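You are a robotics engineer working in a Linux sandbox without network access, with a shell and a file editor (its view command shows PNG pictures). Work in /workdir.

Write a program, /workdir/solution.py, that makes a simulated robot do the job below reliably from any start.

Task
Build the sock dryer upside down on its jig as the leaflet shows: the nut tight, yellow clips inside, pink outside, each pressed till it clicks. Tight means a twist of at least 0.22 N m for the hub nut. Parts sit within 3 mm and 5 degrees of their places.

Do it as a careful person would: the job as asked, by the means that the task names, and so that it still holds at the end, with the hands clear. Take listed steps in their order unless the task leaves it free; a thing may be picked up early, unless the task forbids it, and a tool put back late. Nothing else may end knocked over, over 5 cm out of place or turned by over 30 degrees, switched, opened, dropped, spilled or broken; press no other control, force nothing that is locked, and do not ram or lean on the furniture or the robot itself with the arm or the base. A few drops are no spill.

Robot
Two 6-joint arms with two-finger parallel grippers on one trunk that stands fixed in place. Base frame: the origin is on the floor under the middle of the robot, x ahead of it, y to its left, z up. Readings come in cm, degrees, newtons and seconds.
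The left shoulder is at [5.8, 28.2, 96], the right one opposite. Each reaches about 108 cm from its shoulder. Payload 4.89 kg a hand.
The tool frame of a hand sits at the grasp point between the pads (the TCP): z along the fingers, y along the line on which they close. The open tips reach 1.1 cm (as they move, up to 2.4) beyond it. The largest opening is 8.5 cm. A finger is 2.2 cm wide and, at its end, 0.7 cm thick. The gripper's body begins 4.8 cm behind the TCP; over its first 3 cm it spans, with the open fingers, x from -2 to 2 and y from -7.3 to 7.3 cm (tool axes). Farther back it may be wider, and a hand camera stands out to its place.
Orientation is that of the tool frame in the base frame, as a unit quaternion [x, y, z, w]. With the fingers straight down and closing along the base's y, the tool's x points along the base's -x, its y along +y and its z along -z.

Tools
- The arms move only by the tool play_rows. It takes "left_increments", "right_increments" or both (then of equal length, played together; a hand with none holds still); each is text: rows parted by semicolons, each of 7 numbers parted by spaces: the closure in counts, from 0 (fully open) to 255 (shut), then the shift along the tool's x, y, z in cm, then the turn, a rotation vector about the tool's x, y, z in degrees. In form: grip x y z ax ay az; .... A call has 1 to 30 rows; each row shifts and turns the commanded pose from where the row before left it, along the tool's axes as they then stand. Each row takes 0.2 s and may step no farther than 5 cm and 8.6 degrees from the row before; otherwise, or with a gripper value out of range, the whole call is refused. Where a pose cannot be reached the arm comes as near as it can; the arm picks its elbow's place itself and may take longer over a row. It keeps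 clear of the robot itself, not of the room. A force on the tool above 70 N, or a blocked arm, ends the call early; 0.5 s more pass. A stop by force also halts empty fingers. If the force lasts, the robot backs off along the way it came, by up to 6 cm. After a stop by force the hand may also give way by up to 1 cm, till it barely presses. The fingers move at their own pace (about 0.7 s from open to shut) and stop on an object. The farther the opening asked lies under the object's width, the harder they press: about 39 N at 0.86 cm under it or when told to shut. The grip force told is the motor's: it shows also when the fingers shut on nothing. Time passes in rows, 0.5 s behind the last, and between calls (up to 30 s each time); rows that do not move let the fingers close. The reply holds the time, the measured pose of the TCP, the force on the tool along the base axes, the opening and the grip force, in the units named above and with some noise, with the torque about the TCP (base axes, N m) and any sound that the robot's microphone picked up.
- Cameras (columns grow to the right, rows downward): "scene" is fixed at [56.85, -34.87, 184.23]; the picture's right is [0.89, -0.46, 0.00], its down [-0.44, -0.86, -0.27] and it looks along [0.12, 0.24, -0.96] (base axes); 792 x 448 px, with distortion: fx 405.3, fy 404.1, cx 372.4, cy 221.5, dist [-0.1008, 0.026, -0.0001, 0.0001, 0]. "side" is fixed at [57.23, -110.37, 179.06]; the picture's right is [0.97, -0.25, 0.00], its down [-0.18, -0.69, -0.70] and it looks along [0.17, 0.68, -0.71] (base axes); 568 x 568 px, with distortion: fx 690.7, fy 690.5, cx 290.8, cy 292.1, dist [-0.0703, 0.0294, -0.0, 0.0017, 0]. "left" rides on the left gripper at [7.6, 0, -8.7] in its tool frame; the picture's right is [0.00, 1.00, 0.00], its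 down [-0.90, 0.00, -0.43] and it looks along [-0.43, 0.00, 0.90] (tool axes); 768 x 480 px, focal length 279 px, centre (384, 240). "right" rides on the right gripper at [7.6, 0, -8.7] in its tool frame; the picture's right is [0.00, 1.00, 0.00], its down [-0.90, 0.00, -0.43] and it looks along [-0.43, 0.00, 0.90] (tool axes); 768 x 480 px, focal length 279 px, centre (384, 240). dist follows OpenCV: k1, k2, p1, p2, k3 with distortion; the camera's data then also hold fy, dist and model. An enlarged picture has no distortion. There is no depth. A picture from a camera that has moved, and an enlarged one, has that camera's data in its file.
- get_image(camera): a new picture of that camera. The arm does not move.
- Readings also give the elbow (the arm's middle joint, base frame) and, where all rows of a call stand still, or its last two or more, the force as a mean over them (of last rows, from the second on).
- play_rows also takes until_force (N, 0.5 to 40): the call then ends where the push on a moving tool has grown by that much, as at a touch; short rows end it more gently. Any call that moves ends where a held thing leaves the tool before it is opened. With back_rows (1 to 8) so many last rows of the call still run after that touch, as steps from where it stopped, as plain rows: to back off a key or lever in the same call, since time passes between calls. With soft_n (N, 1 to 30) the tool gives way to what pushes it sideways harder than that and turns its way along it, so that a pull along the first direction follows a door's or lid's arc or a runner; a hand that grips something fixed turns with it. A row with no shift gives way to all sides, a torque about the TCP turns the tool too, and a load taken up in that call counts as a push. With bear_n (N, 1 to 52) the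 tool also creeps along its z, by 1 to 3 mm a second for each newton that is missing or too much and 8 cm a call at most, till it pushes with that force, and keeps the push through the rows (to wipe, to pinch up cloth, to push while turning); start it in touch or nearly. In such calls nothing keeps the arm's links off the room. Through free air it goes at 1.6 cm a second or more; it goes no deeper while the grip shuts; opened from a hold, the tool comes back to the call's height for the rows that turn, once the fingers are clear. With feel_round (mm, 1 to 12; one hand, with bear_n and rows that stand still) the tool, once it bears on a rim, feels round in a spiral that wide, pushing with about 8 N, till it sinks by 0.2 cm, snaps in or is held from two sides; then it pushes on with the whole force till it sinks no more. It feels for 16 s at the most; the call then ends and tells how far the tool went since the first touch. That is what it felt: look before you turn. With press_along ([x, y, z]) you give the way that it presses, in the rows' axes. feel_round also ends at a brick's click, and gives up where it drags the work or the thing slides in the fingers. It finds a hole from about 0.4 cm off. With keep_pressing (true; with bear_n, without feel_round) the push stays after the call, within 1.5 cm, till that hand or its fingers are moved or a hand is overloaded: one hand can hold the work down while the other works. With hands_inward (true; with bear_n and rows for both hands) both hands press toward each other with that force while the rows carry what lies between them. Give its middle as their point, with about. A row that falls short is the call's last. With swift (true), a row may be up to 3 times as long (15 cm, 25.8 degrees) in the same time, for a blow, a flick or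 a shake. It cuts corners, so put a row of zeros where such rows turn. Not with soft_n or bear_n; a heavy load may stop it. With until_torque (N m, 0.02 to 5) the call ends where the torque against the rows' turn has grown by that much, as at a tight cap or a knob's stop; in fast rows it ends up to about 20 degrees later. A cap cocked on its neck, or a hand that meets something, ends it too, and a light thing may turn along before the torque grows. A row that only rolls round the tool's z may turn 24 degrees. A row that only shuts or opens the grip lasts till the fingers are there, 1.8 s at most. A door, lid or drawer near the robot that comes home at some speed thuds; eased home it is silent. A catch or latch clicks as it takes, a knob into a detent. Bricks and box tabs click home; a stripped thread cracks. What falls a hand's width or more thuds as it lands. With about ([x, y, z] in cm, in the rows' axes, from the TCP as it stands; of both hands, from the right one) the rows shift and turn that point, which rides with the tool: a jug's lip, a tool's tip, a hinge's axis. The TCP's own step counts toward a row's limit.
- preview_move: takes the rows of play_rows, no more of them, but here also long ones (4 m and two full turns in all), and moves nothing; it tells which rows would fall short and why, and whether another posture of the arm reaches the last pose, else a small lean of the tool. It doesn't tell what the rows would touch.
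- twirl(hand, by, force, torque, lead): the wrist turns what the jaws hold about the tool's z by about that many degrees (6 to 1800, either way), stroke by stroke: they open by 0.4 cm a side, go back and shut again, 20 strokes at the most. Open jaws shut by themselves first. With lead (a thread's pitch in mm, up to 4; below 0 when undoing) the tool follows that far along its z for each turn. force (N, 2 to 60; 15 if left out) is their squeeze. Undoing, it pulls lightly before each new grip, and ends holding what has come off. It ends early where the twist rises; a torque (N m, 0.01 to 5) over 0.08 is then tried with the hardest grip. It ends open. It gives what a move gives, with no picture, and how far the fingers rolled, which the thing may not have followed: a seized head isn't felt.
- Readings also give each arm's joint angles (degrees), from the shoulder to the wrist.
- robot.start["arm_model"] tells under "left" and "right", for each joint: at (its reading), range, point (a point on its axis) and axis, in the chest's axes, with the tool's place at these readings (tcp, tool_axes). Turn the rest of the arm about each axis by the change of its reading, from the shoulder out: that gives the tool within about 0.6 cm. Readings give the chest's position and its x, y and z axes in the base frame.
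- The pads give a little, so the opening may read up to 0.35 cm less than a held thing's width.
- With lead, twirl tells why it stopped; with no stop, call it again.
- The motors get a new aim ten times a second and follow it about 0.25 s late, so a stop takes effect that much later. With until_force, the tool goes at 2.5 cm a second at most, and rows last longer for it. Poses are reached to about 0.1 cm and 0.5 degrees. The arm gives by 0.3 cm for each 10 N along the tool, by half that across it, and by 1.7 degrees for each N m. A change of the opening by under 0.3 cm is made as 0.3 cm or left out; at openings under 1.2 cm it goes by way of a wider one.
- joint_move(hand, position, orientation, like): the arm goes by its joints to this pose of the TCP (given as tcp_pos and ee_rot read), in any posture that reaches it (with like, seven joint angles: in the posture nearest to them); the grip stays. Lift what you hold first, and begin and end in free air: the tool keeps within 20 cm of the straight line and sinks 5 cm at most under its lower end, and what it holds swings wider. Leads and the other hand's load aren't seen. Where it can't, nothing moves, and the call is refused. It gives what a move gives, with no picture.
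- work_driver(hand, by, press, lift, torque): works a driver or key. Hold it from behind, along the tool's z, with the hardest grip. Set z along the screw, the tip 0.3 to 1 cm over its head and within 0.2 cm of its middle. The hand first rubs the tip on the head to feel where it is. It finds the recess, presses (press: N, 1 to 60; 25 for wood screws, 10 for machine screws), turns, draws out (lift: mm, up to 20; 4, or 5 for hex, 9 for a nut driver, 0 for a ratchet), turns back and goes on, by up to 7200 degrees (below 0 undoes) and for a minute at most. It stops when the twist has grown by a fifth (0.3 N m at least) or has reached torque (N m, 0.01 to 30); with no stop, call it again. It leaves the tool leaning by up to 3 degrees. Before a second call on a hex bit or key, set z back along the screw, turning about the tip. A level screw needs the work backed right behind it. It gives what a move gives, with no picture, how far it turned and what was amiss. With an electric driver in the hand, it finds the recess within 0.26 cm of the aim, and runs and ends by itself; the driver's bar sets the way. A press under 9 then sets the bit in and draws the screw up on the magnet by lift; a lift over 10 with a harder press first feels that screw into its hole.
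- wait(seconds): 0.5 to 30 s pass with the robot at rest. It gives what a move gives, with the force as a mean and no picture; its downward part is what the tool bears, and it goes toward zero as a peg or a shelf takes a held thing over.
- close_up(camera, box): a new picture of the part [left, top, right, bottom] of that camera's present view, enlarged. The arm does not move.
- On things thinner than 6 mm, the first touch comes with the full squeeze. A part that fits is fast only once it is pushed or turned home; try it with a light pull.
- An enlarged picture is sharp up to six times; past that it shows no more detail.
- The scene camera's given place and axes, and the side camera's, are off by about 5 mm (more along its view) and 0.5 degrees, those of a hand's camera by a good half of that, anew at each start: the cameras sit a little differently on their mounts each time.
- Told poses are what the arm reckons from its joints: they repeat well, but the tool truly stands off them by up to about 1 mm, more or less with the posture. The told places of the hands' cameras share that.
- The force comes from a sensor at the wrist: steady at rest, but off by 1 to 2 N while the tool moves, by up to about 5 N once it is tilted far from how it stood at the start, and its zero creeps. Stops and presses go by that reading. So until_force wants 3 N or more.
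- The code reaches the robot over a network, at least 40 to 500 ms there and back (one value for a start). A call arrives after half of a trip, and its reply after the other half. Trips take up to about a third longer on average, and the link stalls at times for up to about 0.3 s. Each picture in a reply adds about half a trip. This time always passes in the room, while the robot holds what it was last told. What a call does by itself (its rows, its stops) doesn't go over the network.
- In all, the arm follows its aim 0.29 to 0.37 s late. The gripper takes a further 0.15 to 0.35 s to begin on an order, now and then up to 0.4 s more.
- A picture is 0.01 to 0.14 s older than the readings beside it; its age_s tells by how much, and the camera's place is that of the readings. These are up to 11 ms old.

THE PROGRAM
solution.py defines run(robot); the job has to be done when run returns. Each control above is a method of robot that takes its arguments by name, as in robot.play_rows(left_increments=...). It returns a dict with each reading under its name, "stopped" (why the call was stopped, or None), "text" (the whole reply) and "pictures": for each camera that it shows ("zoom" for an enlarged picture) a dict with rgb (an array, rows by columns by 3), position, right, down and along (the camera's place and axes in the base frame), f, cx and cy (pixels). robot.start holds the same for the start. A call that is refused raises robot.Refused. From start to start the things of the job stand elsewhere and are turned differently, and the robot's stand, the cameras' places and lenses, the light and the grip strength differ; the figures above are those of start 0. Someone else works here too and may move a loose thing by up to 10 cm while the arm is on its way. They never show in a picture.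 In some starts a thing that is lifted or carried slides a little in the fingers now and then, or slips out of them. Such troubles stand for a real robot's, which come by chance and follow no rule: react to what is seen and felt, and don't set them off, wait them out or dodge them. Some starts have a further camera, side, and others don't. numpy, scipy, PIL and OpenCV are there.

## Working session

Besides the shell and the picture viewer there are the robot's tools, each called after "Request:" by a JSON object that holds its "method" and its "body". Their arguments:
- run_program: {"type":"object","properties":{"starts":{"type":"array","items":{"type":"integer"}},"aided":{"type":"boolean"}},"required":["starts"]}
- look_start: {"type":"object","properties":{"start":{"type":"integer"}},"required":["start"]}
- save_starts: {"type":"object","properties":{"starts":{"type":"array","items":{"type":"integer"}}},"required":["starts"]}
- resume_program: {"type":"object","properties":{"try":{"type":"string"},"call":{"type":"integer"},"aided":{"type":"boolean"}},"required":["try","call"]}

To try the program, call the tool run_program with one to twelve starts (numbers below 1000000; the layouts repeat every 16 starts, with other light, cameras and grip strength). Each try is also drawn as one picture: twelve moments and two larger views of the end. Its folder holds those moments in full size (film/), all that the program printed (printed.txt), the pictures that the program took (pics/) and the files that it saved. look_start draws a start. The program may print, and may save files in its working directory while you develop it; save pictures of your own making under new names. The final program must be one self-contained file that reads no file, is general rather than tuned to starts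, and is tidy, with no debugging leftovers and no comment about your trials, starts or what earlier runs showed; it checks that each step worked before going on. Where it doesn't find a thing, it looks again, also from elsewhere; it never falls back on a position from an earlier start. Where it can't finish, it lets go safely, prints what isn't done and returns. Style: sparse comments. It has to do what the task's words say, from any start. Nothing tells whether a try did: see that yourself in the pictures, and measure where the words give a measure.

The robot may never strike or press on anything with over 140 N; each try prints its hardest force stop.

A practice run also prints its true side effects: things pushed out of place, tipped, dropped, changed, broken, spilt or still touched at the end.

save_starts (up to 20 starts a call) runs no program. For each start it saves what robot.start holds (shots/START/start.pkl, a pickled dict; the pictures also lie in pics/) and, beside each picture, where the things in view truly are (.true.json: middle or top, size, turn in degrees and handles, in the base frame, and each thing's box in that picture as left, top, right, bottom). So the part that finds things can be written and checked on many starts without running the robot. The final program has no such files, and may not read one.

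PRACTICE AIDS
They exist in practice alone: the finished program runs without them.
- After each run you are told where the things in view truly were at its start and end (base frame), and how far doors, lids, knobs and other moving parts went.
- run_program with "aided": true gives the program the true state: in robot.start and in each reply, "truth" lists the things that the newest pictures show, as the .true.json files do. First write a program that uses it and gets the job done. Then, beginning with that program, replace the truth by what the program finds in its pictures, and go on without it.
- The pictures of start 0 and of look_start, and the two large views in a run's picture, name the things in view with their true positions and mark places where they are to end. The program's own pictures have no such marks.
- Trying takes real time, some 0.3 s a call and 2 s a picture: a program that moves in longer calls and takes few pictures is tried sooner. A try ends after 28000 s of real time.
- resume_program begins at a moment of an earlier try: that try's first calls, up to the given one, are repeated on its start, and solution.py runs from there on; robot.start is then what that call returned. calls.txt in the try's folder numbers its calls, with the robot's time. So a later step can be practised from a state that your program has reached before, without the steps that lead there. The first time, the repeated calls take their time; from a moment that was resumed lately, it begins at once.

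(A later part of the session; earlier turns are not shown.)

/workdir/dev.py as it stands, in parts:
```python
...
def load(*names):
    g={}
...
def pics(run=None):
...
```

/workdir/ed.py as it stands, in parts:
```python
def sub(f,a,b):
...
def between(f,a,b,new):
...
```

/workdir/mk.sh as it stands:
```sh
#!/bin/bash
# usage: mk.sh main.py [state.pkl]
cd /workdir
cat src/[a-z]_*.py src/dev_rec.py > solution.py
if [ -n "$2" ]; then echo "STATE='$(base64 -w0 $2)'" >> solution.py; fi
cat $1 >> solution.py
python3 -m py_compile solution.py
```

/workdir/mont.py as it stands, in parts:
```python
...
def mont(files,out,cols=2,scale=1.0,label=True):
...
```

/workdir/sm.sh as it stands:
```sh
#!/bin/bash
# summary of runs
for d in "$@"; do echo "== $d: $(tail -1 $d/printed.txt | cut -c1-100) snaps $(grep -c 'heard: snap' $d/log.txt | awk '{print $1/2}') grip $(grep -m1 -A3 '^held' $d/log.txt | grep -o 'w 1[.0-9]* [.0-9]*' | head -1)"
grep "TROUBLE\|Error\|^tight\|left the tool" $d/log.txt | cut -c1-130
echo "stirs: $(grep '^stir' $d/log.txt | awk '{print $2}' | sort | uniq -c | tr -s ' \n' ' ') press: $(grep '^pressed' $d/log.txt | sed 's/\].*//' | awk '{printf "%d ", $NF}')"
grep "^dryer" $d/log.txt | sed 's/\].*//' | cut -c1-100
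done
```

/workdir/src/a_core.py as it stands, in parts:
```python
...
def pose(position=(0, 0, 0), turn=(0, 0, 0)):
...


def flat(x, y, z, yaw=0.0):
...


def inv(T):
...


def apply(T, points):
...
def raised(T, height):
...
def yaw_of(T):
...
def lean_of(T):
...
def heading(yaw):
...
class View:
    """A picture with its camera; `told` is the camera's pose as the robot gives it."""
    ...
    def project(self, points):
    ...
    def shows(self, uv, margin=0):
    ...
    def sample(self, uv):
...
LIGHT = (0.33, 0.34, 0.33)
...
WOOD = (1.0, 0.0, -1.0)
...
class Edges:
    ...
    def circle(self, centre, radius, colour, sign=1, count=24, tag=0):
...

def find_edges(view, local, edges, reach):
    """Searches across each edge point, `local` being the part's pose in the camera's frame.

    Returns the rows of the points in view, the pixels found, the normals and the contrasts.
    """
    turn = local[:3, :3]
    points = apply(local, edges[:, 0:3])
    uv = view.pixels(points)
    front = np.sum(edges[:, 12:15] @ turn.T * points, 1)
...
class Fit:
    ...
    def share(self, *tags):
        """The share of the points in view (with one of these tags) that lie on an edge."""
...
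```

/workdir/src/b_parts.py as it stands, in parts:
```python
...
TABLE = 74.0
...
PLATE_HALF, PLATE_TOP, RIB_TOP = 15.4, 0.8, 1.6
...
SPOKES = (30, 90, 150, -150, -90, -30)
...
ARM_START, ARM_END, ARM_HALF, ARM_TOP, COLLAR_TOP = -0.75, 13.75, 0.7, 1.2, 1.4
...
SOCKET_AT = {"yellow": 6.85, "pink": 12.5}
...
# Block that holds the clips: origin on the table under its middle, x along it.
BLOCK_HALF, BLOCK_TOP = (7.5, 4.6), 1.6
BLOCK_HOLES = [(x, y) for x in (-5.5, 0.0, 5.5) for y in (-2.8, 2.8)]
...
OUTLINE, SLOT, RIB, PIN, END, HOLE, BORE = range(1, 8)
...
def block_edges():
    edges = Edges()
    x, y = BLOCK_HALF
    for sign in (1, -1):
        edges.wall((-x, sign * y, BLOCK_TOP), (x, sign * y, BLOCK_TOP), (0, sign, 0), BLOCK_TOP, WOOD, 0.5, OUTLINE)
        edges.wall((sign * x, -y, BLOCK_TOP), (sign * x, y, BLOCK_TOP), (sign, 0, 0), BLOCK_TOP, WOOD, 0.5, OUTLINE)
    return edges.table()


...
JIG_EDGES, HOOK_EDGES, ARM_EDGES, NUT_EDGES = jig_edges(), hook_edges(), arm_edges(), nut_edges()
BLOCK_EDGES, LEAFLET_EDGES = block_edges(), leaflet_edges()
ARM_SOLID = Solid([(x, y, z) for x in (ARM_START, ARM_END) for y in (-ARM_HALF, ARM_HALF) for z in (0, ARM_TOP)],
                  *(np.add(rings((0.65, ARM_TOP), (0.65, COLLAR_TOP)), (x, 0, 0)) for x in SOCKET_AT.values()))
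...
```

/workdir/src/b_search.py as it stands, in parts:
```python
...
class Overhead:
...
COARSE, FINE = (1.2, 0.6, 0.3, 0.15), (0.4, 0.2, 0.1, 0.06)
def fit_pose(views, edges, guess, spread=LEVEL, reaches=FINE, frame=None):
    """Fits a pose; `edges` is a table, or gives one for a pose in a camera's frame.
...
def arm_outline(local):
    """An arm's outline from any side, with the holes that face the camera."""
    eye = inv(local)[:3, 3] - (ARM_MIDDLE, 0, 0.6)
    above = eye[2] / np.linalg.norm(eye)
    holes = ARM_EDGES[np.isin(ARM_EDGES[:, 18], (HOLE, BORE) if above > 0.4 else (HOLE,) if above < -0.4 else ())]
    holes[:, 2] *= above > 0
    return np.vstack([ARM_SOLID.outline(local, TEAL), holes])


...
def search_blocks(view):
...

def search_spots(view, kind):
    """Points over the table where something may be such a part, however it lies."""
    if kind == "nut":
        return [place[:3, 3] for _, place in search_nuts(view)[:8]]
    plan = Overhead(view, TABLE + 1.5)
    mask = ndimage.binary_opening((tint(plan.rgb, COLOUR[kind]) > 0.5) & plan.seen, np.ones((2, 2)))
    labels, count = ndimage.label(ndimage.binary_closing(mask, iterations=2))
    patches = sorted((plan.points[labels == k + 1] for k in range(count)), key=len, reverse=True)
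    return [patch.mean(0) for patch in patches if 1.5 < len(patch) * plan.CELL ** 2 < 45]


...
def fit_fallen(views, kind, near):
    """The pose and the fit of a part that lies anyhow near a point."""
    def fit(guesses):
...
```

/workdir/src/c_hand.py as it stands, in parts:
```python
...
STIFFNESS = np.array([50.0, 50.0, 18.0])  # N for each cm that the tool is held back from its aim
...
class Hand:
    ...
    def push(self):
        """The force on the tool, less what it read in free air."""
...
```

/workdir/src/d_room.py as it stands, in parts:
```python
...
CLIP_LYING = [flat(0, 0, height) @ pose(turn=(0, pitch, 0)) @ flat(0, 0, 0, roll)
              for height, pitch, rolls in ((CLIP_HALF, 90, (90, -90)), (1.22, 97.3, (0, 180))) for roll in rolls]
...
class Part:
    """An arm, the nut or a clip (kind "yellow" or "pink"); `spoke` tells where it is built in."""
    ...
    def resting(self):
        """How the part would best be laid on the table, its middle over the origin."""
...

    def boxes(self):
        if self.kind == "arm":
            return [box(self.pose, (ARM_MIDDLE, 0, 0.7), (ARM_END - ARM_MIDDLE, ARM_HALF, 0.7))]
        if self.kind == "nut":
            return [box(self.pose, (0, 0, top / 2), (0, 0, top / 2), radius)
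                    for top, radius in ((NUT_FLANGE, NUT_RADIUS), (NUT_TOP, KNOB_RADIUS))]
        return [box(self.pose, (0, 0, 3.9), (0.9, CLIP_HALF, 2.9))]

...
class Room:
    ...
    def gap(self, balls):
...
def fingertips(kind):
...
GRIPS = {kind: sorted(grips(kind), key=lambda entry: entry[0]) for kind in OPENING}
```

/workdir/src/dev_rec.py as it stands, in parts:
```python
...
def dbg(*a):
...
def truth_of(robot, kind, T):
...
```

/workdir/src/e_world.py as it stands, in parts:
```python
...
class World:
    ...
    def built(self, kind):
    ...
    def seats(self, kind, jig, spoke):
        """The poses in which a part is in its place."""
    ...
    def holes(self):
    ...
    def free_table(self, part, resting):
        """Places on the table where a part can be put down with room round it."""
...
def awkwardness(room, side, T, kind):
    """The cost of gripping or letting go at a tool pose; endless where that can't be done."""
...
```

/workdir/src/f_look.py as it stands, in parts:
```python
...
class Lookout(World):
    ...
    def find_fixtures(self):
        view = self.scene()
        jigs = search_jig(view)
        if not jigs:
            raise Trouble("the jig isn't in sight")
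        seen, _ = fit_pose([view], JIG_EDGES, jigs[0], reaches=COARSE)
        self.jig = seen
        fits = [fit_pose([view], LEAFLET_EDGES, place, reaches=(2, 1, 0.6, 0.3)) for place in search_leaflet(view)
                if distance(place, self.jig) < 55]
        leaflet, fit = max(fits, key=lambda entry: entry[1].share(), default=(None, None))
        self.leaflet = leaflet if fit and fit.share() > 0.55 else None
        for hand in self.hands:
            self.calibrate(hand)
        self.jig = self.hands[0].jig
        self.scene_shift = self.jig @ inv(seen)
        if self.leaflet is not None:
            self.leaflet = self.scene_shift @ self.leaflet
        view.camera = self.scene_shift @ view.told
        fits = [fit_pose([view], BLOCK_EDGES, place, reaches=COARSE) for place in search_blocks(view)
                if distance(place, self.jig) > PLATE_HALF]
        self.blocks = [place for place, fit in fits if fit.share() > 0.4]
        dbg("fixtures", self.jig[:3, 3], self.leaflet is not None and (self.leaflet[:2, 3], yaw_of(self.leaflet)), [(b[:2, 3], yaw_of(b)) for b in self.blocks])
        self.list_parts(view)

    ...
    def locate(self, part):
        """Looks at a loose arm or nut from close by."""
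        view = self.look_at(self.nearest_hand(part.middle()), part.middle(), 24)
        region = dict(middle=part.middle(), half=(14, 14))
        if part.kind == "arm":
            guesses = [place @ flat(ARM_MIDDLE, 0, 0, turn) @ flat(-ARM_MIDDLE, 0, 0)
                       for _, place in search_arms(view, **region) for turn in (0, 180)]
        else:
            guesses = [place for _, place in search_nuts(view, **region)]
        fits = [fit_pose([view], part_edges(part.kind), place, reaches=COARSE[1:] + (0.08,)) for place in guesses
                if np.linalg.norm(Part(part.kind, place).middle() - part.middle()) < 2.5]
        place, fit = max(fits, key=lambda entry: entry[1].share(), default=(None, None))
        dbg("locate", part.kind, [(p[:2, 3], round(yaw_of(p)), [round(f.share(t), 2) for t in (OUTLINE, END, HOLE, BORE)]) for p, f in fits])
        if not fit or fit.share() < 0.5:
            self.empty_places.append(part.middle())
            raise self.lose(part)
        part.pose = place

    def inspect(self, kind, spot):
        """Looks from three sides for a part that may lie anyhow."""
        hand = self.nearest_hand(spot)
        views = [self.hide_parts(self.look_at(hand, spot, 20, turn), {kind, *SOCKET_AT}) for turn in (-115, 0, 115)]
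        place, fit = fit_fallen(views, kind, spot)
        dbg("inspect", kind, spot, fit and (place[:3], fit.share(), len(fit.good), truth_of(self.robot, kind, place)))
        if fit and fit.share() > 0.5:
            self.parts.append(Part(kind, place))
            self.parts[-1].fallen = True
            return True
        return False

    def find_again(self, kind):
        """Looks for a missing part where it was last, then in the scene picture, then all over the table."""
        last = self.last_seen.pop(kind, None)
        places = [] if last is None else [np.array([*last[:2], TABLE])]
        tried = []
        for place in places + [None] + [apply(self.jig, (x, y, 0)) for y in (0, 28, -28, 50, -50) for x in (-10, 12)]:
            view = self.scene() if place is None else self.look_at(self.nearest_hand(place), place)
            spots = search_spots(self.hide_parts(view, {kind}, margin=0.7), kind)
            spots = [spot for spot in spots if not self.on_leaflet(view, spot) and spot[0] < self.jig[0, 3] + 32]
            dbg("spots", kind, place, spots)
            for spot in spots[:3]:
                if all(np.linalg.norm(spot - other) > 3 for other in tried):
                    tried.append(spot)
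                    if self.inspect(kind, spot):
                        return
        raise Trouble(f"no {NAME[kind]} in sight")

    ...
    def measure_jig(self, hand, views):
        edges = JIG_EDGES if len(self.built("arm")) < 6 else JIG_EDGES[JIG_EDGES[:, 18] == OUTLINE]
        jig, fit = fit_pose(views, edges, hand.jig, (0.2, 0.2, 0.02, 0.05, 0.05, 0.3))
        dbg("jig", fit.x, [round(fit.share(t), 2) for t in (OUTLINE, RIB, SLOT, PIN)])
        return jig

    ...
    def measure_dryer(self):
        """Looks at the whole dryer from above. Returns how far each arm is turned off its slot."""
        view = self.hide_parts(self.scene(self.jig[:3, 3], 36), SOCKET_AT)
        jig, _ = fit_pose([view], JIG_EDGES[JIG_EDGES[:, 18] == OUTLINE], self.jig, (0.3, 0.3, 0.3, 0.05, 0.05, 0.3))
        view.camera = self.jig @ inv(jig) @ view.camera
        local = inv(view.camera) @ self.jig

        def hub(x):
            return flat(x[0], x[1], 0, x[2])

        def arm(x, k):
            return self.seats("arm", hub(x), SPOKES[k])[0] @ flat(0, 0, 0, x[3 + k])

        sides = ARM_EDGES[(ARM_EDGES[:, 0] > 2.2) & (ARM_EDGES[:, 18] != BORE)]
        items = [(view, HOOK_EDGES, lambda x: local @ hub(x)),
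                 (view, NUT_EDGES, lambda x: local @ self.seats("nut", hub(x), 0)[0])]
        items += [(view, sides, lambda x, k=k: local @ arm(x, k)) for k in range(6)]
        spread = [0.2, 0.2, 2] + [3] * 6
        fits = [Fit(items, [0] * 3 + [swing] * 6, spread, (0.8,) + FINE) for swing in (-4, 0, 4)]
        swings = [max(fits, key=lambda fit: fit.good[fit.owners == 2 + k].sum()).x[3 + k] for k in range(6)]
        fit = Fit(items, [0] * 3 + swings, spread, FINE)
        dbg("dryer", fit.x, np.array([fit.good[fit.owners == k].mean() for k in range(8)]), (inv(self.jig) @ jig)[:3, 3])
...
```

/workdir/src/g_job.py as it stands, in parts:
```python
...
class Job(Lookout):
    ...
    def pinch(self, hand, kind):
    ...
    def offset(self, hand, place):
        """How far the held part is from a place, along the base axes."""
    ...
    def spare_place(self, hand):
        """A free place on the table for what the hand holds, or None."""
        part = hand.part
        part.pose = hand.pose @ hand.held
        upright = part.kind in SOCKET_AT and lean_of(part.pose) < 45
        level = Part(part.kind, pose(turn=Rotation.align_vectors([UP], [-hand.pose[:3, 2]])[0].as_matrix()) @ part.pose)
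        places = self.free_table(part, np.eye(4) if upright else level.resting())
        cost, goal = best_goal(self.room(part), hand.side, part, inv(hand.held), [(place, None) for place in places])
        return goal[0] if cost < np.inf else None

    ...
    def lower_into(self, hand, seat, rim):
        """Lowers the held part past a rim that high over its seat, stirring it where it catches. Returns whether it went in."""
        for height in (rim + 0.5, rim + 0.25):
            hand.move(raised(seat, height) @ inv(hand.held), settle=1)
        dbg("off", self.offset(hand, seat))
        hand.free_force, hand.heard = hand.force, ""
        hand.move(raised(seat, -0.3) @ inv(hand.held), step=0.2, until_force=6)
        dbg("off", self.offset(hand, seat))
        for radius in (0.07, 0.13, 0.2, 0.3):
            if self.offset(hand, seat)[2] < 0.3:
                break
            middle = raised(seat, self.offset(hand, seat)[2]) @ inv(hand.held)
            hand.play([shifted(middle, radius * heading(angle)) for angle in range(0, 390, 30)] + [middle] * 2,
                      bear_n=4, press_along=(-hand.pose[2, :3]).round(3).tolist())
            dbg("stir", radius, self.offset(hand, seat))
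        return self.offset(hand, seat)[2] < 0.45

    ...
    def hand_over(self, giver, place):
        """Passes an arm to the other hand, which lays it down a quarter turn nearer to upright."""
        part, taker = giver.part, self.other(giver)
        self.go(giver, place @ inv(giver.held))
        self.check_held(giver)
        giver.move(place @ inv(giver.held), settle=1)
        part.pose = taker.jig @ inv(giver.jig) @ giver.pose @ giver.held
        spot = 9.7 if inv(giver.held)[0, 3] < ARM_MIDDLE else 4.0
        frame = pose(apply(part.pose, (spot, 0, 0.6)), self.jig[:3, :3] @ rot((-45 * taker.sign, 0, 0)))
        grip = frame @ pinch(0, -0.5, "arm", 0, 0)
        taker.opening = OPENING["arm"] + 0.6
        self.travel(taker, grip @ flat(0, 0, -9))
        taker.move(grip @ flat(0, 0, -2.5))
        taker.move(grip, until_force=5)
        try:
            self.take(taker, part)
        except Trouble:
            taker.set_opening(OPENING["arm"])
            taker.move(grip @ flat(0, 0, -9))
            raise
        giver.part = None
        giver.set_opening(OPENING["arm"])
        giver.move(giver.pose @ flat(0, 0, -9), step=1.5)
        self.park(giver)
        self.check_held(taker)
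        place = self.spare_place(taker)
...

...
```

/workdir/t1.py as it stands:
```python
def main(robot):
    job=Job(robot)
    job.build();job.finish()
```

```bash
cd /workdir; python3 - <<'F'
from ed import *
sub('b_parts.py','(7.5, 4.6), 1.6','(7.5, 4.5), 1.6')
sub('b_parts.py','''BLOCK_TOP, WOOD, 0.5, OUTLINE)
    return''','''BLOCK_TOP, WOOD, 0.5, OUTLINE)
    for hole in BLOCK_HOLES:
        edges.circle(np.array([*hole, BLOCK_TOP]), 0.345, LIGHT, sign=-1, count=20, tag=BORE)
    return''')
sub('f_look.py','fit_pose([view], BLOCK_EDGES, place, reaches=COARSE) for place in search_blocks(view)\n                if distance','fit_pose([view], tagged(BLOCK_EDGES, OUTLINE), place, reaches=COARSE) for place in search_blocks(view)\n                if distance')
sub('f_look.py','JIG_EDGES if len(self.built("arm")) < 6 else JIG_EDGES[JIG_EDGES[:, 18] == OUTLINE]','JIG_EDGES if len(self.built("arm")) < 6 else tagged(JIG_EDGES, OUTLINE)')
sub('f_look.py','fit_pose([view], JIG_EDGES[JIG_EDGES[:, 18] == OUTLINE], self.jig','fit_pose([view], tagged(JIG_EDGES, OUTLINE), self.jig')
sub('f_look.py','sides = ARM_EDGES[(ARM_EDGES[:, 0] > 2.2) & (ARM_EDGES[:, 18] != BORE)]','sides = tagged(ARM_EDGES[ARM_EDGES[:, 0] > 2.2], OUTLINE, END)')
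sub('a_core.py','def find_edges(','''def tagged(edges, *tags):
    return edges[np.isin(edges[:, 18], tags)]


def find_edges(''')
between('b_search.py','    holes = ARM_EDGES[np.isin','    return np.vstack([ARM_SOLID','''    holes = tagged(ARM_EDGES, *(HOLE, BORE) * int(abs(above) > 0.4))
    holes[:, 2] *= above > 0
''')
sub('b_search.py','''def search_spots(''','''def is_wrong_side_up(views, place):
    """Whether the collars that ring an arm's sockets on its top face are on the other face than a pose says."""
    radii, ripples = np.arange(0.55, 1.1, 0.04), {1: [], -1: []}
    for view in views:
        for x in SOCKET_AT.values():
            eye = apply(inv(place), view.camera[:3, 3]) - (x, 0, 0.6)
            face = 1 if eye[2] > 0 else -1
            for way in (0, 180):
                arcs = [[(x, 0, 0.6 + 0.65 * face) + r * heading(way + a) for a in range(-20, 21, 10)] for r in radii]
                uv = view.project(apply(place, arcs))
                if abs(eye[2]) > 0.6 * np.linalg.norm(eye) and view.shows(uv, 2).all():
                    light = np.log(view.sample(uv)[..., 1:].mean((1, 2)) + 5)
                    ripples[face].append(np.ptp(light - np.polyval(np.polyfit(radii, light, 1), radii)))
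    face = max(ripples, key=lambda face: len(ripples[face]))
    dbg("collars", face, np.round(ripples[face], 2))
    return len(ripples[face]) > 1 and (np.median(ripples[face]) > 0.04) != (face == 1)


def search_spots(''')
sub('f_look.py','''        if not fit or fit.share() < 0.5:
            self.empty''','''        if not fit or fit.share() < 0.5 or part.kind == "arm" and is_wrong_side_up([view], place):
            self.empty''')
between('f_look.py','''        if fit and fit.share() > 0.5:
            self.parts.append''','    def find_again','''        if not fit or fit.share() < 0.5:
            return False
        if kind == "arm" and is_wrong_side_up(views, place):
            place = place @ pose((0, 0, ARM_TOP), (180, 0, 0))
        part = Part(kind, place)
        part.fallen = kind not in SOCKET_AT or lean_of(place) > 12
        part.settle()
        dbg("settled", part.pose[:3, 3] - place[:3, 3], truth_of(self.robot, kind, part.pose))
        self.parts.append(part)
        return True

''')
sub('d_room.py','''    def boxes(self):''','''    def settle(self):
        """Gives a part that lies on a level top the height and the lean that this means."""
        under = self.pose @ inv(self.resting())
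        for top in TABLE + np.array([0, PLATE_TOP, BLOCK_TOP]):
            if lean_of(under) < 2.5 and abs(under[2, 3] - top) < 0.25:
                self.pose = flat(*under[:2, 3], top, yaw_of(under)) @ self.resting()

    def boxes(self):''')
sub('g_job.py','''        places = self.free_table(part, np.eye(4) if upright else level.resting())
''','''        resting = np.eye(4) if upright else level.resting()
        lowest = apply(resting @ inv(hand.held), fingertips(part.kind))[:, 2].min()
        places = self.free_table(part, raised(resting, max(0.0, 0.15 - lowest)))
''')
sub('g_job.py','pinch(0, -0.5, "arm", 0, 0)','pinch(0, -0.4, "arm", 0, 0)')
sub('g_job.py','''            middle = raised(seat, self.offset(hand, seat)[2]) @ inv(hand.held)
''','''            height = self.offset(hand, seat)[2]
            middle = raised(seat, height) @ inv(hand.held)
            if height < rim - 0.08:
                middle[:2, 3] = hand.pose[:2, 3] + hand.push()[:2] / STIFFNESS[:2]
''')
F
grep -n "18\]" src/*.py | cut -c1-140
```

```text
src/a_core.py:173:    return edges[np.isin(edges[:, 18], tags)]
src/a_core.py:185:    back = np.sum(edges[:, 15:18] @ turn.T * points, 1)
src/a_core.py:243:            tags.append(edges[rows, 18])
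src/a_core.py:280:        keep = (np.sum(self.table[:, 12:15] * rays, 1) < 0) & (np.sum(self.table[:, 15:18] * rays, 1) > 0)
src/a_core.py:287:            keep &= ~covered | (table[:, 18] == number)
src/a_core.py:289:        table[:, 9:12], table[:, 12:18] = colour, 0
src/b_search.py:119:        return table[table[:, 18] != without]
```

```bash
cd /workdir; cat > col3.py <<'F'
from dev import *
G=load('a_core','b_parts','b_search','c_hand','d_room'); G['dbg']=lambda *a:None; globals().update(G)
D=pickle.load(open('/tmp/col.pkl','rb'))
def mk(d):
    v=View.__new__(View); v.__dict__.update(d); v.rgb=v.rgb.astype('f4'); v.smooth=cv2.GaussianBlur(v.rgb,(0,0),0.8); return v
for run,n,tag,T,tr,vs in D:
    vs=[mk(d) for d in vs]
    if tag=='inspect':
        place,fit=fit_fallen(vs,'arm',Part('arm',T).middle())
        w=is_wrong_side_up(vs,place); l=lean_of(place)
        if w: place=place@pose((0,0,ARM_TOP),(180,0,0))
        p=Part('arm',place);p.settle()
        print(n,tr,'|',l,fit.share(),w,lean_of(p.pose),p.middle()-Part('arm',T).middle(),p.middle())
    elif tag=='locate' and is_wrong_side_up(vs,T): print('locate wrong',run,n,tr)
F
python3 col3.py; ./mk.sh t1.py
```

```text
63 T:est-true [ 0.04 -0.05 -0.11] yaw -0.3 tilt 179.6/0 | 0.49978330538900506 0.8389830508474576 False 0.0 [0.02306224 0.06345608 0.10550561] [ 66.06589505 -29.58530788  74.7       ]
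locate wrong 026_start6 113 T:est-true [0.06 0.02 0.01] yaw 0.0 tilt 0.0/180
213 T:est-true [-0.05 -0.08 -0.08] yaw 0.2 tilt 171.9/171 | 171.86887540914205 0.9179734620024126 False 171.86887540914205 [-0.00329864  0.00065674  0.00003568] [93.24548609 11.92376435 75.01957472]
272 T:est-true [ 0.01 -0.09  0.07] yaw -0.1 tilt 10.6/10 | 10.569651640541853 0.7848101265822784 False 10.569651640541853 [0.00012106 0.00000665 0.0000565 ] [69.91301437  1.00756229 76.76510403]
```

Request:
{"method": "run_program", "body": {"starts": [6,7,8,10], "aided": true}}

```text
start 6: the program ran to its end; ended at 1084 s after 546 calls; force stops 0; side effects: none; picture: runs/027_start6/film.png
truly, at the start (base frame, cm): dryer arm middle [101.5, 32.4, 74.7], turned 69.0 degrees; dryer arm middle [64.3, -32.5, 74.7], turned -109.0 degrees; dryer arm middle [64.7, 33.1, 74.7], turned 66.0 degrees; dryer arm middle [73.3, -25.7, 74.7], turned 80.0 degrees; dryer arm middle [72.2, 31.3, 74.7], turned 80.0 degrees; dryer arm middle [60.2, -1.6, 74.7], turned 95.0 degrees; hub nut middle [95.0, 17.7, 75.2], turned -129.0 degrees; yellow sock clip middle [80.0, 38.0, 78.0], turned -90.0 degrees; yellow sock clip middle [80.0, 32.5, 78.0], turned -90.0 degrees; yellow sock clip middle [80.0, 27.0, 78.0], turned -90.0 degrees; yellow sock clip middle [85.6, 38.0, 78.0], turned -90.0 degrees; yellow sock clip middle [85.6, 32.5, 78.0], turned -90.0 degrees; yellow sock clip middle [85.6, 27.0, 78.0], turned -90.0 degrees; pink sock clip middle [80.0, -25.0, 78.0], turned -90.0 degrees; pink sock clip middle [80.0, -30.5, 78.0], turned -90.0 degrees; pink sock clip middle [80.0, -36.0, 78.0], turned -90.0 degrees
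truly, at the end (base frame, cm): dryer arm middle [85.9, -3.4, 76.3], turned -29.0 degrees; dryer arm middle [78.3, -7.8, 76.3], turned -89.0 degrees; dryer arm middle [78.2, 9.7, 76.3], turned 91.0 degrees; dryer arm middle [70.7, -3.6, 76.3], turned -148.0 degrees; dryer arm middle [85.8, 5.3, 76.3], turned 30.0 degrees; dryer arm middle [70.6, 5.2, 76.3], turned 151.0 degrees; hub nut middle [78.3, 1.0, 78.0], turned 43.0 degrees; yellow sock clip middle [70.3, 5.4, 79.4], turned 151.0 degrees; yellow sock clip middle [78.2, 10.0, 79.4], turned -90.0 degrees; yellow sock clip middle [86.1, -3.6, 79.4], turned 150.0 degrees; yellow sock clip middle [70.4, -3.7, 79.4], turned 31.0 degrees; yellow sock clip middle [78.3, -8.2, 79.4], turned 91.0 degrees; yellow sock clip middle [86.1, 5.5, 79.4], turned -150.0 degrees; pink sock clip middle [91.0, -6.3, 79.4], turned 150.0 degrees; pink sock clip middle [78.4, -13.8, 79.4], turned 91.0 degrees; pink sock clip middle [78.1, 15.6, 79.4], turned -89.0 degrees
Trouble: the right hand was stopped on its way.
Trouble: the right hand was stopped on its way.
Trouble: no grip for the pink clip.
Trouble: no grip for the pink clip.
Trouble: no grip for the pink clip.
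Trouble: no grip for the pink clip.
Trouble: no grip for the pink clip.
Trouble: no grip for the pink clip.
Trouble: no grip for the pink clip.
Trouble: no grip for the pink clip.
Not done: the pink clips; the last check.

start 7: the program ran to its end; ended at 1003 s after 450 calls; force stops 0; side effects: none; picture: runs/027_start7/film.png
truly, at the start (base frame, cm): dryer arm middle [66.4, 31.0, 74.7], turned 76.0 degrees; dryer arm middle [73.5, -27.3, 74.7], turned 80.0 degrees; dryer arm middle [59.9, 33.2, 74.7], turned -90.0 degrees; dryer arm middle [92.1, -24.2, 74.7], turned -100.0 degrees; dryer arm middle [66.2, 17.1, 74.7], turned -150.0 degrees; dryer arm middle [65.7, -28.0, 74.7], turned -69.0 degrees; hub nut middle [82.0, 47.2, 75.2], turned -93.0 degrees; yellow sock clip middle [80.0, 38.0, 78.0], turned -90.0 degrees; yellow sock clip middle [80.0, 32.5, 78.0], turned -90.0 degrees; yellow sock clip middle [80.0, 27.0, 78.0], turned -90.0 degrees; yellow sock clip middle [85.6, 38.0, 78.0], turned -90.0 degrees; yellow sock clip middle [85.6, 32.5, 78.0], turned -90.0 degrees; yellow sock clip middle [85.6, 27.0, 78.0], turned -90.0 degrees; pink sock clip middle [80.0, -25.0, 78.0], turned -90.0 degrees; pink sock clip middle [80.0, -30.5, 78.0], turned -90.0 degrees; pink sock clip middle [80.0, -36.0, 78.0], turned -90.0 degrees
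truly, at the end (base frame, cm): dryer arm middle [86.0, -3.3, 76.3], turned -29.0 degrees; dryer arm middle [70.7, 5.4, 76.3], turned 150.0 degrees; dryer arm middle [70.7, -3.3, 76.3], turned -150.0 degrees; dryer arm middle [78.3, 9.8, 76.3], turned 91.0 degrees; dryer arm middle [85.9, 5.4, 76.3], turned 30.0 degrees; dryer arm middle [78.2, -7.8, 76.3], turned -91.0 degrees; hub nut middle [78.3, 1.0, 78.0], turned -131.0 degrees; yellow sock clip middle [70.4, 5.6, 79.4], turned 150.0 degrees; yellow sock clip middle [78.3, 10.1, 79.4], turned -90.0 degrees; yellow sock clip middle [86.2, -3.5, 79.4], turned 149.0 degrees; yellow sock clip middle [70.5, -3.5, 79.4], turned 30.0 degrees; yellow sock clip middle [78.2, -8.1, 79.4], turned 91.0 degrees; yellow sock clip middle [86.2, 5.6, 79.4], turned -150.0 degrees; pink sock clip middle [91.1, -6.3, 79.4], turned 151.0 degrees; pink sock clip middle [78.1, -13.7, 79.4], turned 89.0 degrees; pink sock clip middle [65.6, -6.3, 79.4], turned 30.0 degrees
The dryer is built.

start 8: the program ran to its end; ended at 1171 s after 557 calls; force stops 0; side effects: none; picture: runs/027_start8/film.png
truly, at the start (base frame, cm): dryer arm middle [67.0, 26.6, 74.7], turned 100.0 degrees; dryer arm middle [71.3, -32.8, 74.7], turned -95.0 degrees; dryer arm middle [70.4, 13.6, 74.7], turned -155.0 degrees; dryer arm middle [65.9, -18.9, 74.7], turned 103.0 degrees; dryer arm middle [76.1, 37.9, 74.7], turned 110.0 degrees; dryer arm middle [100.0, -27.0, 74.7], turned -114.0 degrees; hub nut middle [109.2, 22.5, 75.2], turned 23.0 degrees; yellow sock clip middle [85.0, 33.0, 78.0], turned -90.0 degrees; yellow sock clip middle [85.0, 27.5, 78.0], turned -90.0 degrees; yellow sock clip middle [85.0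, 22.0, 78.0], turned -90.0 degrees; yellow sock clip middle [90.6, 33.0, 78.0], turned -90.0 degrees; yellow sock clip middle [90.6, 27.5, 78.0], turned -90.0 degrees; yellow sock clip middle [90.6, 22.0, 78.0], turned -90.0 degrees; pink sock clip middle [85.0, -30.0, 78.0], turned -90.0 degrees; pink sock clip middle [85.0, -35.5, 78.0], turned -90.0 degrees; pink sock clip middle [85.0, -41.0, 78.0], turned -90.0 degrees
truly, at the end (base frame, cm): dryer arm middle [83.4, 4.8, 76.3], turned 90.0 degrees; dryer arm middle [75.7, -8.4, 76.3], turned -150.0 degrees; dryer arm middle [91.0, 0.4, 76.3], turned 30.0 degrees; dryer arm middle [83.3, -12.8, 76.3], turned -90.0 degrees; dryer arm middle [90.9, -8.5, 76.3], turned -30.0 degrees; dryer arm middle [75.8, 0.4, 76.3], turned 150.0 degrees; hub nut middle [83.4, -4.0, 78.0], turned -76.0 degrees; yellow sock clip middle [75.5, 0.6, 79.4], turned -30.0 degrees; yellow sock clip middle [83.4, 5.1, 79.4], turned -91.0 degrees; yellow sock clip middle [91.2, -8.6, 79.4], turned 150.0 degrees; yellow sock clip middle [75.4, -8.5, 79.4], turned 31.0 degrees; yellow sock clip middle [83.3, -13.1, 79.4], turned 90.0 degrees; yellow sock clip middle [91.2, 0.6, 79.4], turned 31.0 degrees; pink sock clip middle [96.0, -11.5, 79.4], turned 150.0 degrees; pink sock clip middle [83.4, 10.7, 79.4], turned 91.0 degrees; pink sock clip middle [70.7, 3.4, 79.4], turned -31.0 degrees
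The dryer is built.

start 10: the program ran to its end; ended at 994 s after 510 calls; force stops 0; side effects: none; picture: runs/027_start10/film.png
truly, at the start (base frame, cm): dryer arm middle [66.9, 13.0, 74.7], turned 83.0 degrees; dryer arm middle [72.0, -39.4, 74.7], turned 96.0 degrees; dryer arm middle [70.9, 20.8, 74.7], turned 88.0 degrees; dryer arm middle [70.6, -24.8, 74.7], turned -18.0 degrees; dryer arm middle [99.6, 11.3, 74.7], turned 3.0 degrees; dryer arm middle [102.6, -53.9, 74.7], turned 0.0 degrees; hub nut middle [78.3, 22.0, 75.2], turned -87.0 degrees; yellow sock clip middle [85.0, 28.0, 78.0], turned -90.0 degrees; yellow sock clip middle [85.0, 22.5, 78.0], turned -90.0 degrees; yellow sock clip middle [85.0, 17.0, 78.0], turned -90.0 degrees; yellow sock clip middle [90.6, 28.0, 78.0], turned -90.0 degrees; yellow sock clip middle [90.6, 22.5, 78.0], turned -90.0 degrees; yellow sock clip middle [90.6, 17.0, 78.0], turned -90.0 degrees; pink sock clip middle [85.0, -35.0, 78.0], turned -90.0 degrees; pink sock clip middle [85.0, -40.5, 78.0], turned -90.0 degrees; pink sock clip middle [85.0, -46.0, 78.0], turned -90.0 degrees
truly, at the end (base frame, cm): dryer arm middle [75.7, -4.5, 76.3], turned 149.0 degrees; dryer arm middle [75.6, -13.3, 76.3], turned -150.0 degrees; dryer arm middle [90.8, -4.5, 76.3], turned 30.0 degrees; dryer arm middle [83.2, -17.7, 76.3], turned -90.0 degrees; dryer arm middle [90.9, -13.3, 76.3], turned -30.0 degrees; dryer arm middle [83.2, -0.2, 76.3], turned 91.0 degrees; hub nut middle [83.2, -9.0, 78.0], turned -7.0 degrees; yellow sock clip middle [75.4, -4.4, 79.4], turned -30.0 degrees; yellow sock clip middle [83.2, 0.2, 79.4], turned -89.0 degrees; yellow sock clip middle [91.1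, -4.3, 79.4], turned -150.0 degrees; yellow sock clip middle [75.3, -13.5, 79.4], turned 29.0 degrees; yellow sock clip middle [83.2, -18.0, 79.4], turned 89.0 degrees; yellow sock clip middle [91.2, -13.5, 79.4], turned -29.0 degrees; pink sock clip middle [96.0, -16.3, 79.4], turned 150.0 degrees; pink sock clip middle [83.1, 5.8, 79.4], turned -89.0 degrees; pink sock clip middle [70.5, -16.3, 79.4], turned 31.0 degrees
The dryer is built.
```

```bash
cd /workdir; sed -i 's/^grep "^dryer".*/echo "dryer checks: $(grep -c ^dryer $d\/log.txt); last $(grep ^dryer $d\/log.txt | tail -1 | sed "s\/\\].*\/\/") $(grep ^misses $d\/log.txt | tail -1)"/' sm.sh; ./sm.sh runs/027_start{6,7,8,10} | uniq; n=$(grep -n "^inspect pink" runs/027_start6/log.txt | head -1 | cut -d: -f1); sed -n "$((n-22)),$((n+12))p" runs/027_start6/log.txt | cut -c1-170; python3 - <<'F'
from dev import *
from mont import mont
P=pics('runs/027_start6')
ks=[k for k in P if P[k]['rgb'].shape[1]!=792][-4:]
print(ks)
mont([np.ascontiguousarray(P[k]['rgb'][...,::-1]) for k in ks],'v/a.png',2,.9,label=False)
F
```

```text
== runs/027_start6: Not done: the pink clips; the last check. snaps 11 grip w 1.39 42.4
tight 0.47
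   #450 play_ r t 921.3 [81.46, -4.19, 91.71] F [-0.5, -0.1, 0.3] M [0.05, -0.07, -0.01] w 0.0 34.4  ['heard: thud', 'stopped in r
TROUBLE the right hand was stopped on its way
   #471 play_ r t 961.4 [79.96, -33.09, 91.7] F [0.0, 0.6, 1.8] M [0.0, -0.03, 0.01] w 0.0 34.1  ['stopped in row 6 (right hand): 
TROUBLE the right hand was stopped on its way
TROUBLE no grip for the pink clip
stirs:  10 0.07 4 0.13  press: 21 22 27 16 18 24 26 14 25 17 16 
dryer checks: 7; last dryer [-0.026  0.066 -1.066  0.599  0.652  1.121  0.82   0.836  0.616 misses [-0.075 -0.107 -0.075 -0.166 -0.118 -0.096]
== runs/027_start7: The dryer is built. snaps 12 grip w 1.4 39.2
tight 0.44
stirs:  7 0.07 2 0.13 1 0.2  press: 17 17 21 22 21 28 24 15 28 17 24 29 
dryer checks: 4; last dryer [ 0.058  0.005 -0.307  0.551  0.995  0.602  0.199 -0.71   0.761 misses [ 0.017  0.08   0.018 -0.012 -0.176  0.12 ]
== runs/027_start8: The dryer is built. snaps 12 grip w 1.4 52.4
tight 0.46
stirs:  6 0.07 1 0.13  press: 18 24 19 21 17 15 28 17 27 18 25 19 
dryer checks: 14; last dryer [ 0.064  0.022 -0.496  0.736  0.631  0.037  0.391  0.711 -0.027 misses [ 0.019 -0.054 -0.171 -0.03   0.091 -0.084]
== runs/027_start10: The dryer is built. snaps 12 grip w 1.4 49.4
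tight 0.38
stirs:  12 0.07 7 0.13 1 0.2  press: 18 16 21 29 19 20 23 22 14 18 19 25 
dryer checks: 7; last dryer [-0.054  0.003 -0.019  0.733  0.755 -0.409 -0.053 -0.396  0.319 misses [ 0.184  0.214 -0.07  -0.045 -0.145  0.04 ]
measure pink [0.097 0.246 0.013 0.279 0.106 0.087] 1.0 78 T:est-true [5.67 5.55 0.01] yaw 0.1 tilt 0.3/0
   #445 play_ r t 912.4 [85.59, -30.49, 84.69] F [-0.2, 0.5, -0.1] M [-0.01, -0.04, 0.0] w 2.75 0.1  
   #446 play_ r t 914.8 [85.64, -30.45, 80.43] F [-0.3, -0.1, -0.3] M [0.05, -0.06, 0.0] w 2.75 0.1 {'until_force': 5} 
   #447 close_up right
measure pink [-0.006 -0.077  0.019 -0.498 -0.052  0.134] 0.987 76 T:est-true [5.66 5.48 0.03] yaw 0.2 tilt 0.2/0
   #448 play_ r t 916.7 [85.63, -30.47, 80.45] F [-0.2, -0.2, -0.4] M [0.06, -0.05, 0.0] w 1.19 42.8  
   #449 play_ r t 917.9 [85.63, -30.47, 81.96] F [-0.8, 0.1, 0.4] M [0.02, -0.14, -0.03] w 1.19 42.8  
   #450 play_ r t 921.3 [81.46, -4.19, 91.71] F [-0.5, -0.1, 0.3] M [0.05, -0.07, -0.01] w 0.0 34.4  ['heard: thud', 'stopped in row 11 (right hand): the held thing left 
TROUBLE the right hand was stopped on its way
   #451 wait r t 922.4 [81.46, -4.22, 91.7] F [-0.4, 0.1, 0.3] M [0.02, -0.06, -0.02] w 0.0 34.4 {'seconds': 0.5} 
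   #452 wait r t 923.4 [81.46, -4.22, 91.7] F [-0.7, -0.1, 0.2] M [0.06, -0.1, -0.01] w 0.0 35.3 {'seconds': 0.5} 
   #453 play_ r t 925.2 [81.46, -4.21, 91.7] F [-0.4, -0.1, 0.2] M [0.06, -0.06, -0.02] w 2.41 0.1  
checkpoint 453
   #454 play_ r t 928.1 [84.5, -2.71, 89.02] F [-0.2, 0.5, 1.2] M [-0.04, -0.05, 0.0] w 2.41 0.1  
   #455 get_image right
spots pink [81.457 -4.286 74.   ] [array([83.593, -5.108, 75.5  ])]
   #456 play_ r t 932.5 [84.35, -5.82, 90.52] F [-0.5, 0.3, 1.0] M [-0.01, -0.09, -0.01] w 2.41 0.1  
   #457 close_up right
   #458 play_ r t 936.4 [82.57, -5.6, 90.5] F [-0.7, 0.4, 0.8] M [-0.01, -0.11, 0.0] w 2.41 0.1  
   #459 close_up right
   #460 play_ r t 940.3 [83.58, -4.17, 90.49] F [-0.8, 0.4, 0.3] M [-0.01, -0.15, -0.01] w 2.41 0.0  
   #461 close_up right
inspect pink [83.593 -5.108 75.5  ] (array([[-0.182, -0.005, -0.983, 86.867],
       [-0.983, -0.034,  0.182, -5.747],
       [-0.034,  0.999,  0.002, 75.546]]), 0.6142131979695431, 394, 'T:est-true [-7.58  1.17 -3.85] yaw -70.5 tilt 89.9/0')
settled [ 0.003  0.02  -0.156] T:est-true [-7.57  1.19 -4.01] yaw -70.5 tilt 90.0/0
   #462 play_ r t 946.6 [40.02, -38.2, 103.87] F [-0.1, 0.8, 0.3] M [-0.07, -0.01, 0.0] w 2.41 0.0  
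   #463 get_image scene
plan pink inf left False
plan pink 5.019 right (array([0. , 0. , 5.8]), array([ 0.985, -0.   , -0.174]), array([-0.174,  0.   , -0.985]), array([78.2  , 15.764, 76.007]), 90)
   #464 play_ r t 952.9 [79.91, -36.26, 85.05] F [-0.4, 0.3, 1.0] M [0.0, -0.1, 0.01] w 2.79 0.1  
   #465 close_up right
measure pink [ 0.111  0.202  0.011 -0.306  0.048  0.327] 1.0 76 T:est-true [0.08 0.01 0.01] yaw 0.3 tilt 0.3/0
   #466 play_ r t 954.0 [80.04, -36.1, 84.76] F [-0.6, 0.4, 1.2] M [0.0, -0.12, 0.02] w 2.79 0.0  
   #467 play_ r t 956.5 [80.08, -36.01, 80.36] F [-0.3, 0.4, 1.3] M [0.0, -0.06, 0.02] w 2.79 0.0 {'until_force': 5} 
[506, 509, 513, 514]
```

View /workdir/v/a.png

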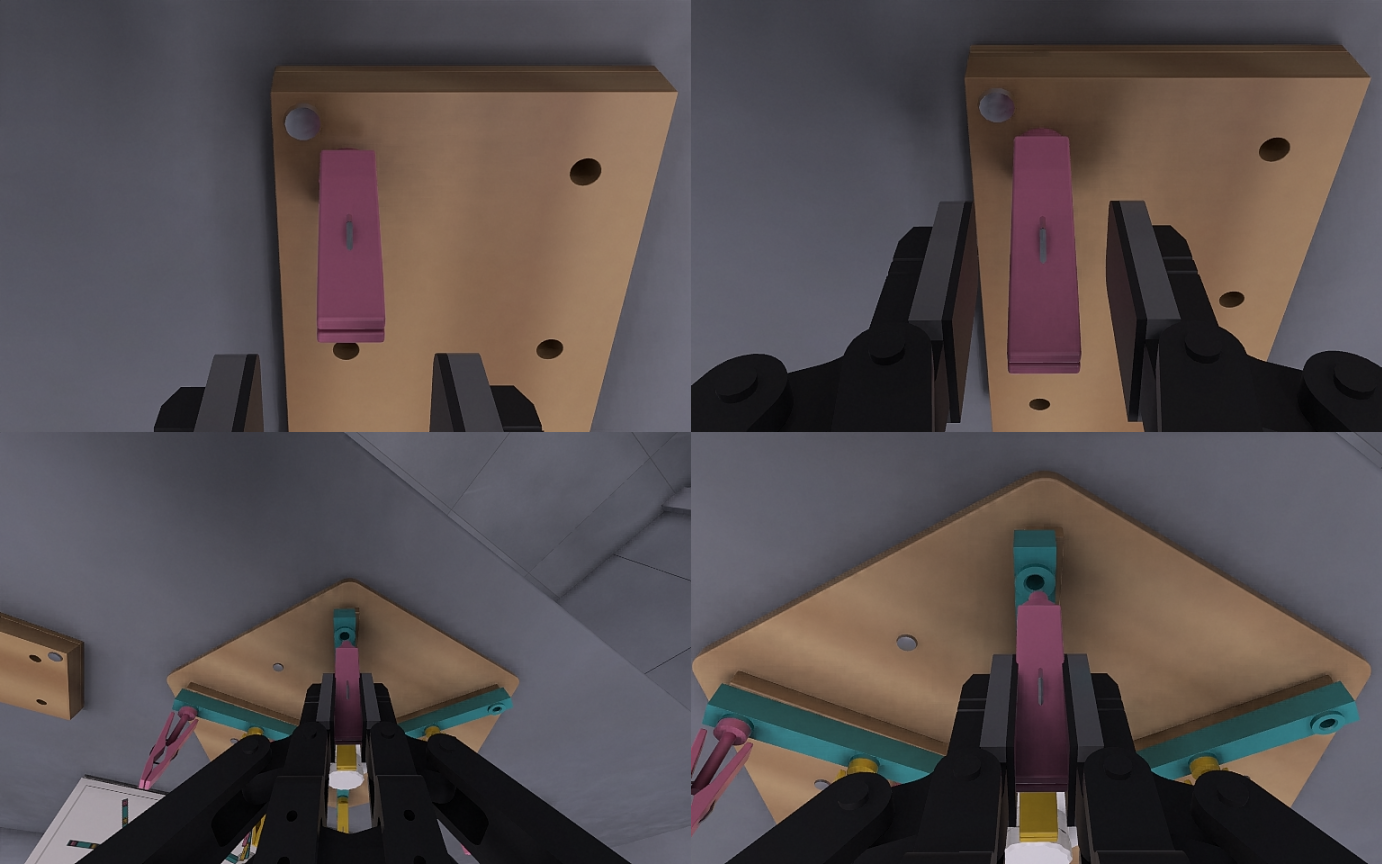

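```bash
cd /workdir; python3 - <<'F'
from dev import *
from mont import mont
P=pics('runs/027_start6')
mont([np.ascontiguousarray(P[k]['rgb'][...,::-1]) for k in (457,459,461)],'v/a.png',2,.9,label=False)
F
ls runs/027_start6/state* | tail -8
```

```text
runs/027_start6/state_531.pkl
runs/027_start6/state_534.pkl
runs/027_start6/state_537.pkl
runs/027_start6/state_540.pkl
runs/027_start6/state_543.pkl
runs/027_start6/state_59.pkl
runs/027_start6/state_78.pkl
runs/027_start6/state_99.pkl
```

View /workdir/v/a.png

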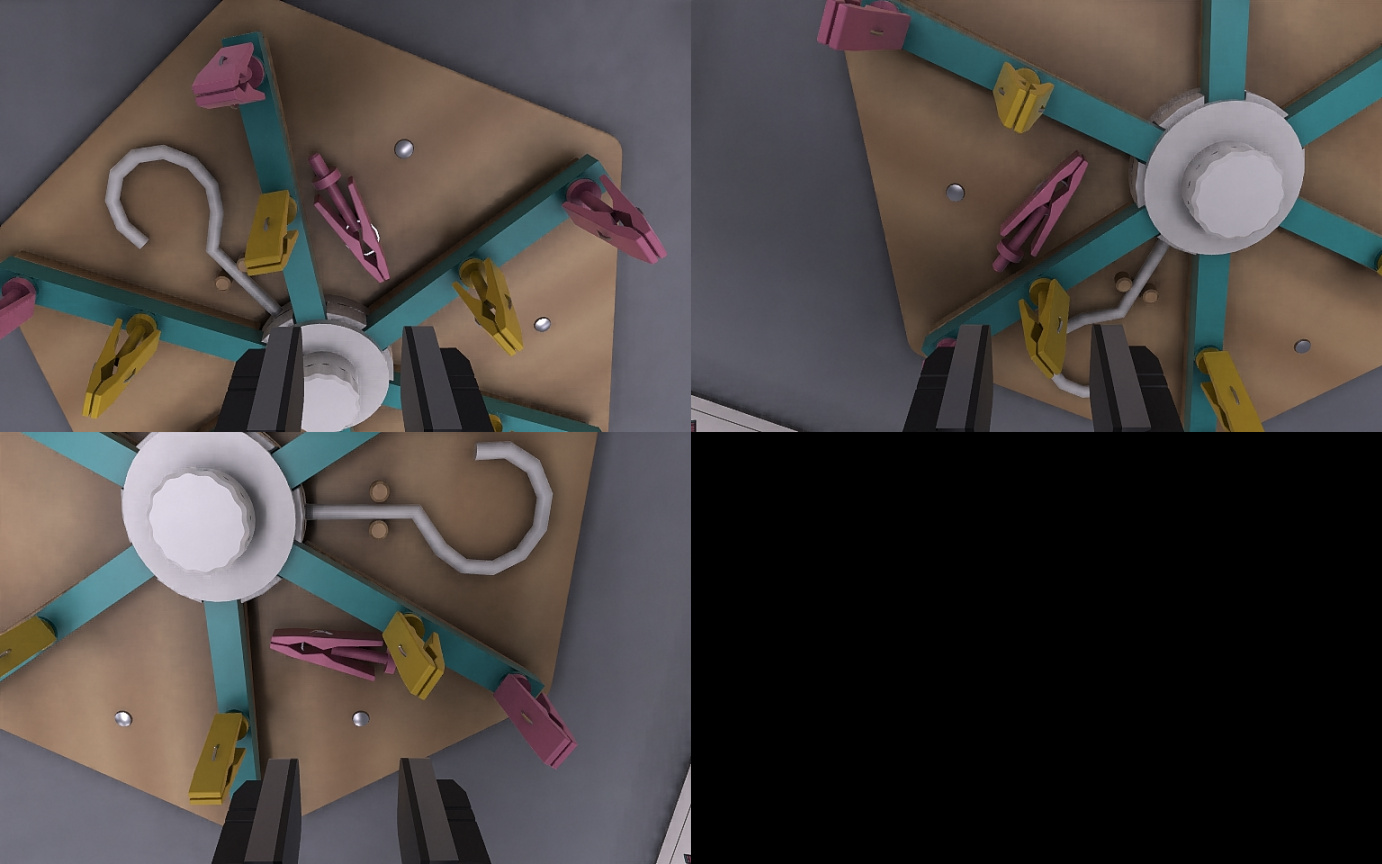

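```bash
cd /workdir; cat > mc1.py <<'F'
from dev import *
import time,sys
G=load('a_core','b_parts','b_search','c_hand','d_room','e_world'); G['dbg']=lambda *a:None; globals().update(G)
def world(hub,npink):
    w=World(); w.jig=flat(*hub,74); w.leaflet=flat(hub[0]+24,hub[1]-2,74); w.blocks=[flat(hub[0]+4.6,hub[1]+s*31.5,74,90) for s in (1,-1)]
    for s in SPOKES:
        p=Part('arm',w.seats('arm',w.jig,s)[0]);p.spoke=s;w.parts.append(p)
    p=Part('nut',w.seats('nut',w.jig,0)[0]);p.spoke=0;w.parts.append(p)
    for kind,n in (('yellow',6),('pink',npink)):
        for s in (30,-30,90,-90,150,-150)[:n]:
            p=Part(kind,w.seats(kind,w.jig,s)[0]);p.spoke=s;w.parts.append(p)
    return w
PTS=np.array([(i*h,k*w,z) for z,h,w in [(0,.2,.2),(.5,.2,.2),(1.1,.45,.45)]+[(z,np.interp(z,[1.82,5.5,6.8],[1,.53,.3]),.59) for z in np.linspace(1.82,6.8,11)] for i in (1,-1) for k in (1,-1)])
def sample(w,rng):
    room=w.room()
    while True:
        r=rng.uniform(4,15);a=rng.uniform(0,360);lean=rng.random()<0.35
        rest=flat(-3.4,0,0)@CLIP_LYING[rng.integers(4)]
        if lean: rest=pose(turn=(0,rng.choice([-1,1])*rng.uniform(12,35),0))@rest
        T=w.jig@flat(*(r*heading(a))[:2],0,rng.uniform(0,360))@rest
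        T=raised(T,74.8-apply(T,PTS)[:,2].min())
        g=room.gap(np.column_stack([apply(T,PTS)+(0,0,.03),np.zeros(len(PTS))]))
        if g<0: continue
        if lean:
            P=apply(T,PTS); P=P[P[:,2]>75.9]
            if not len(P) or room.gap(np.column_stack([P,np.zeros(len(P))]))>0.15: continue
        return T,r,lean
if __name__=='__main__':
    rng=np.random.default_rng(0);res=[]
    for n in range(60):
        w=world((rng.choice([78.2,83.2]),rng.choice([-14,-9,-4,1])),rng.integers(0,6)); T,r,lean=sample(w,rng)
        p=Part('pink',T);p.fallen=True;w.parts.append(p);room=w.room(p)
        ok=any(awkwardness(room,s,T@g,'pink')<np.inf for c,g in GRIPS['pink'] for s in ('left','right'))
        res.append((r,lean,ok))
    res=np.array(res,float)
    for lo,hi in ((4,7),(7,10),(10,12),(12,15)):
        for l in (0,1):
            m=(res[:,0]>lo)&(res[:,0]<hi)&(res[:,1]==l); print(lo,hi,l,m.sum(),res[m,2].sum())
F
time python3 mc1.py
```

```text
4 7 0 0 0.0
4 7 1 0 0.0
7 10 0 16 11.0
7 10 1 1 1.0
10 12 0 18 17.0
10 12 1 1 1.0
12 15 0 24 21.0
12 15 1 0 0.0
real	0m1.814s
user	0m1.627s
sys	0m0.134s
```

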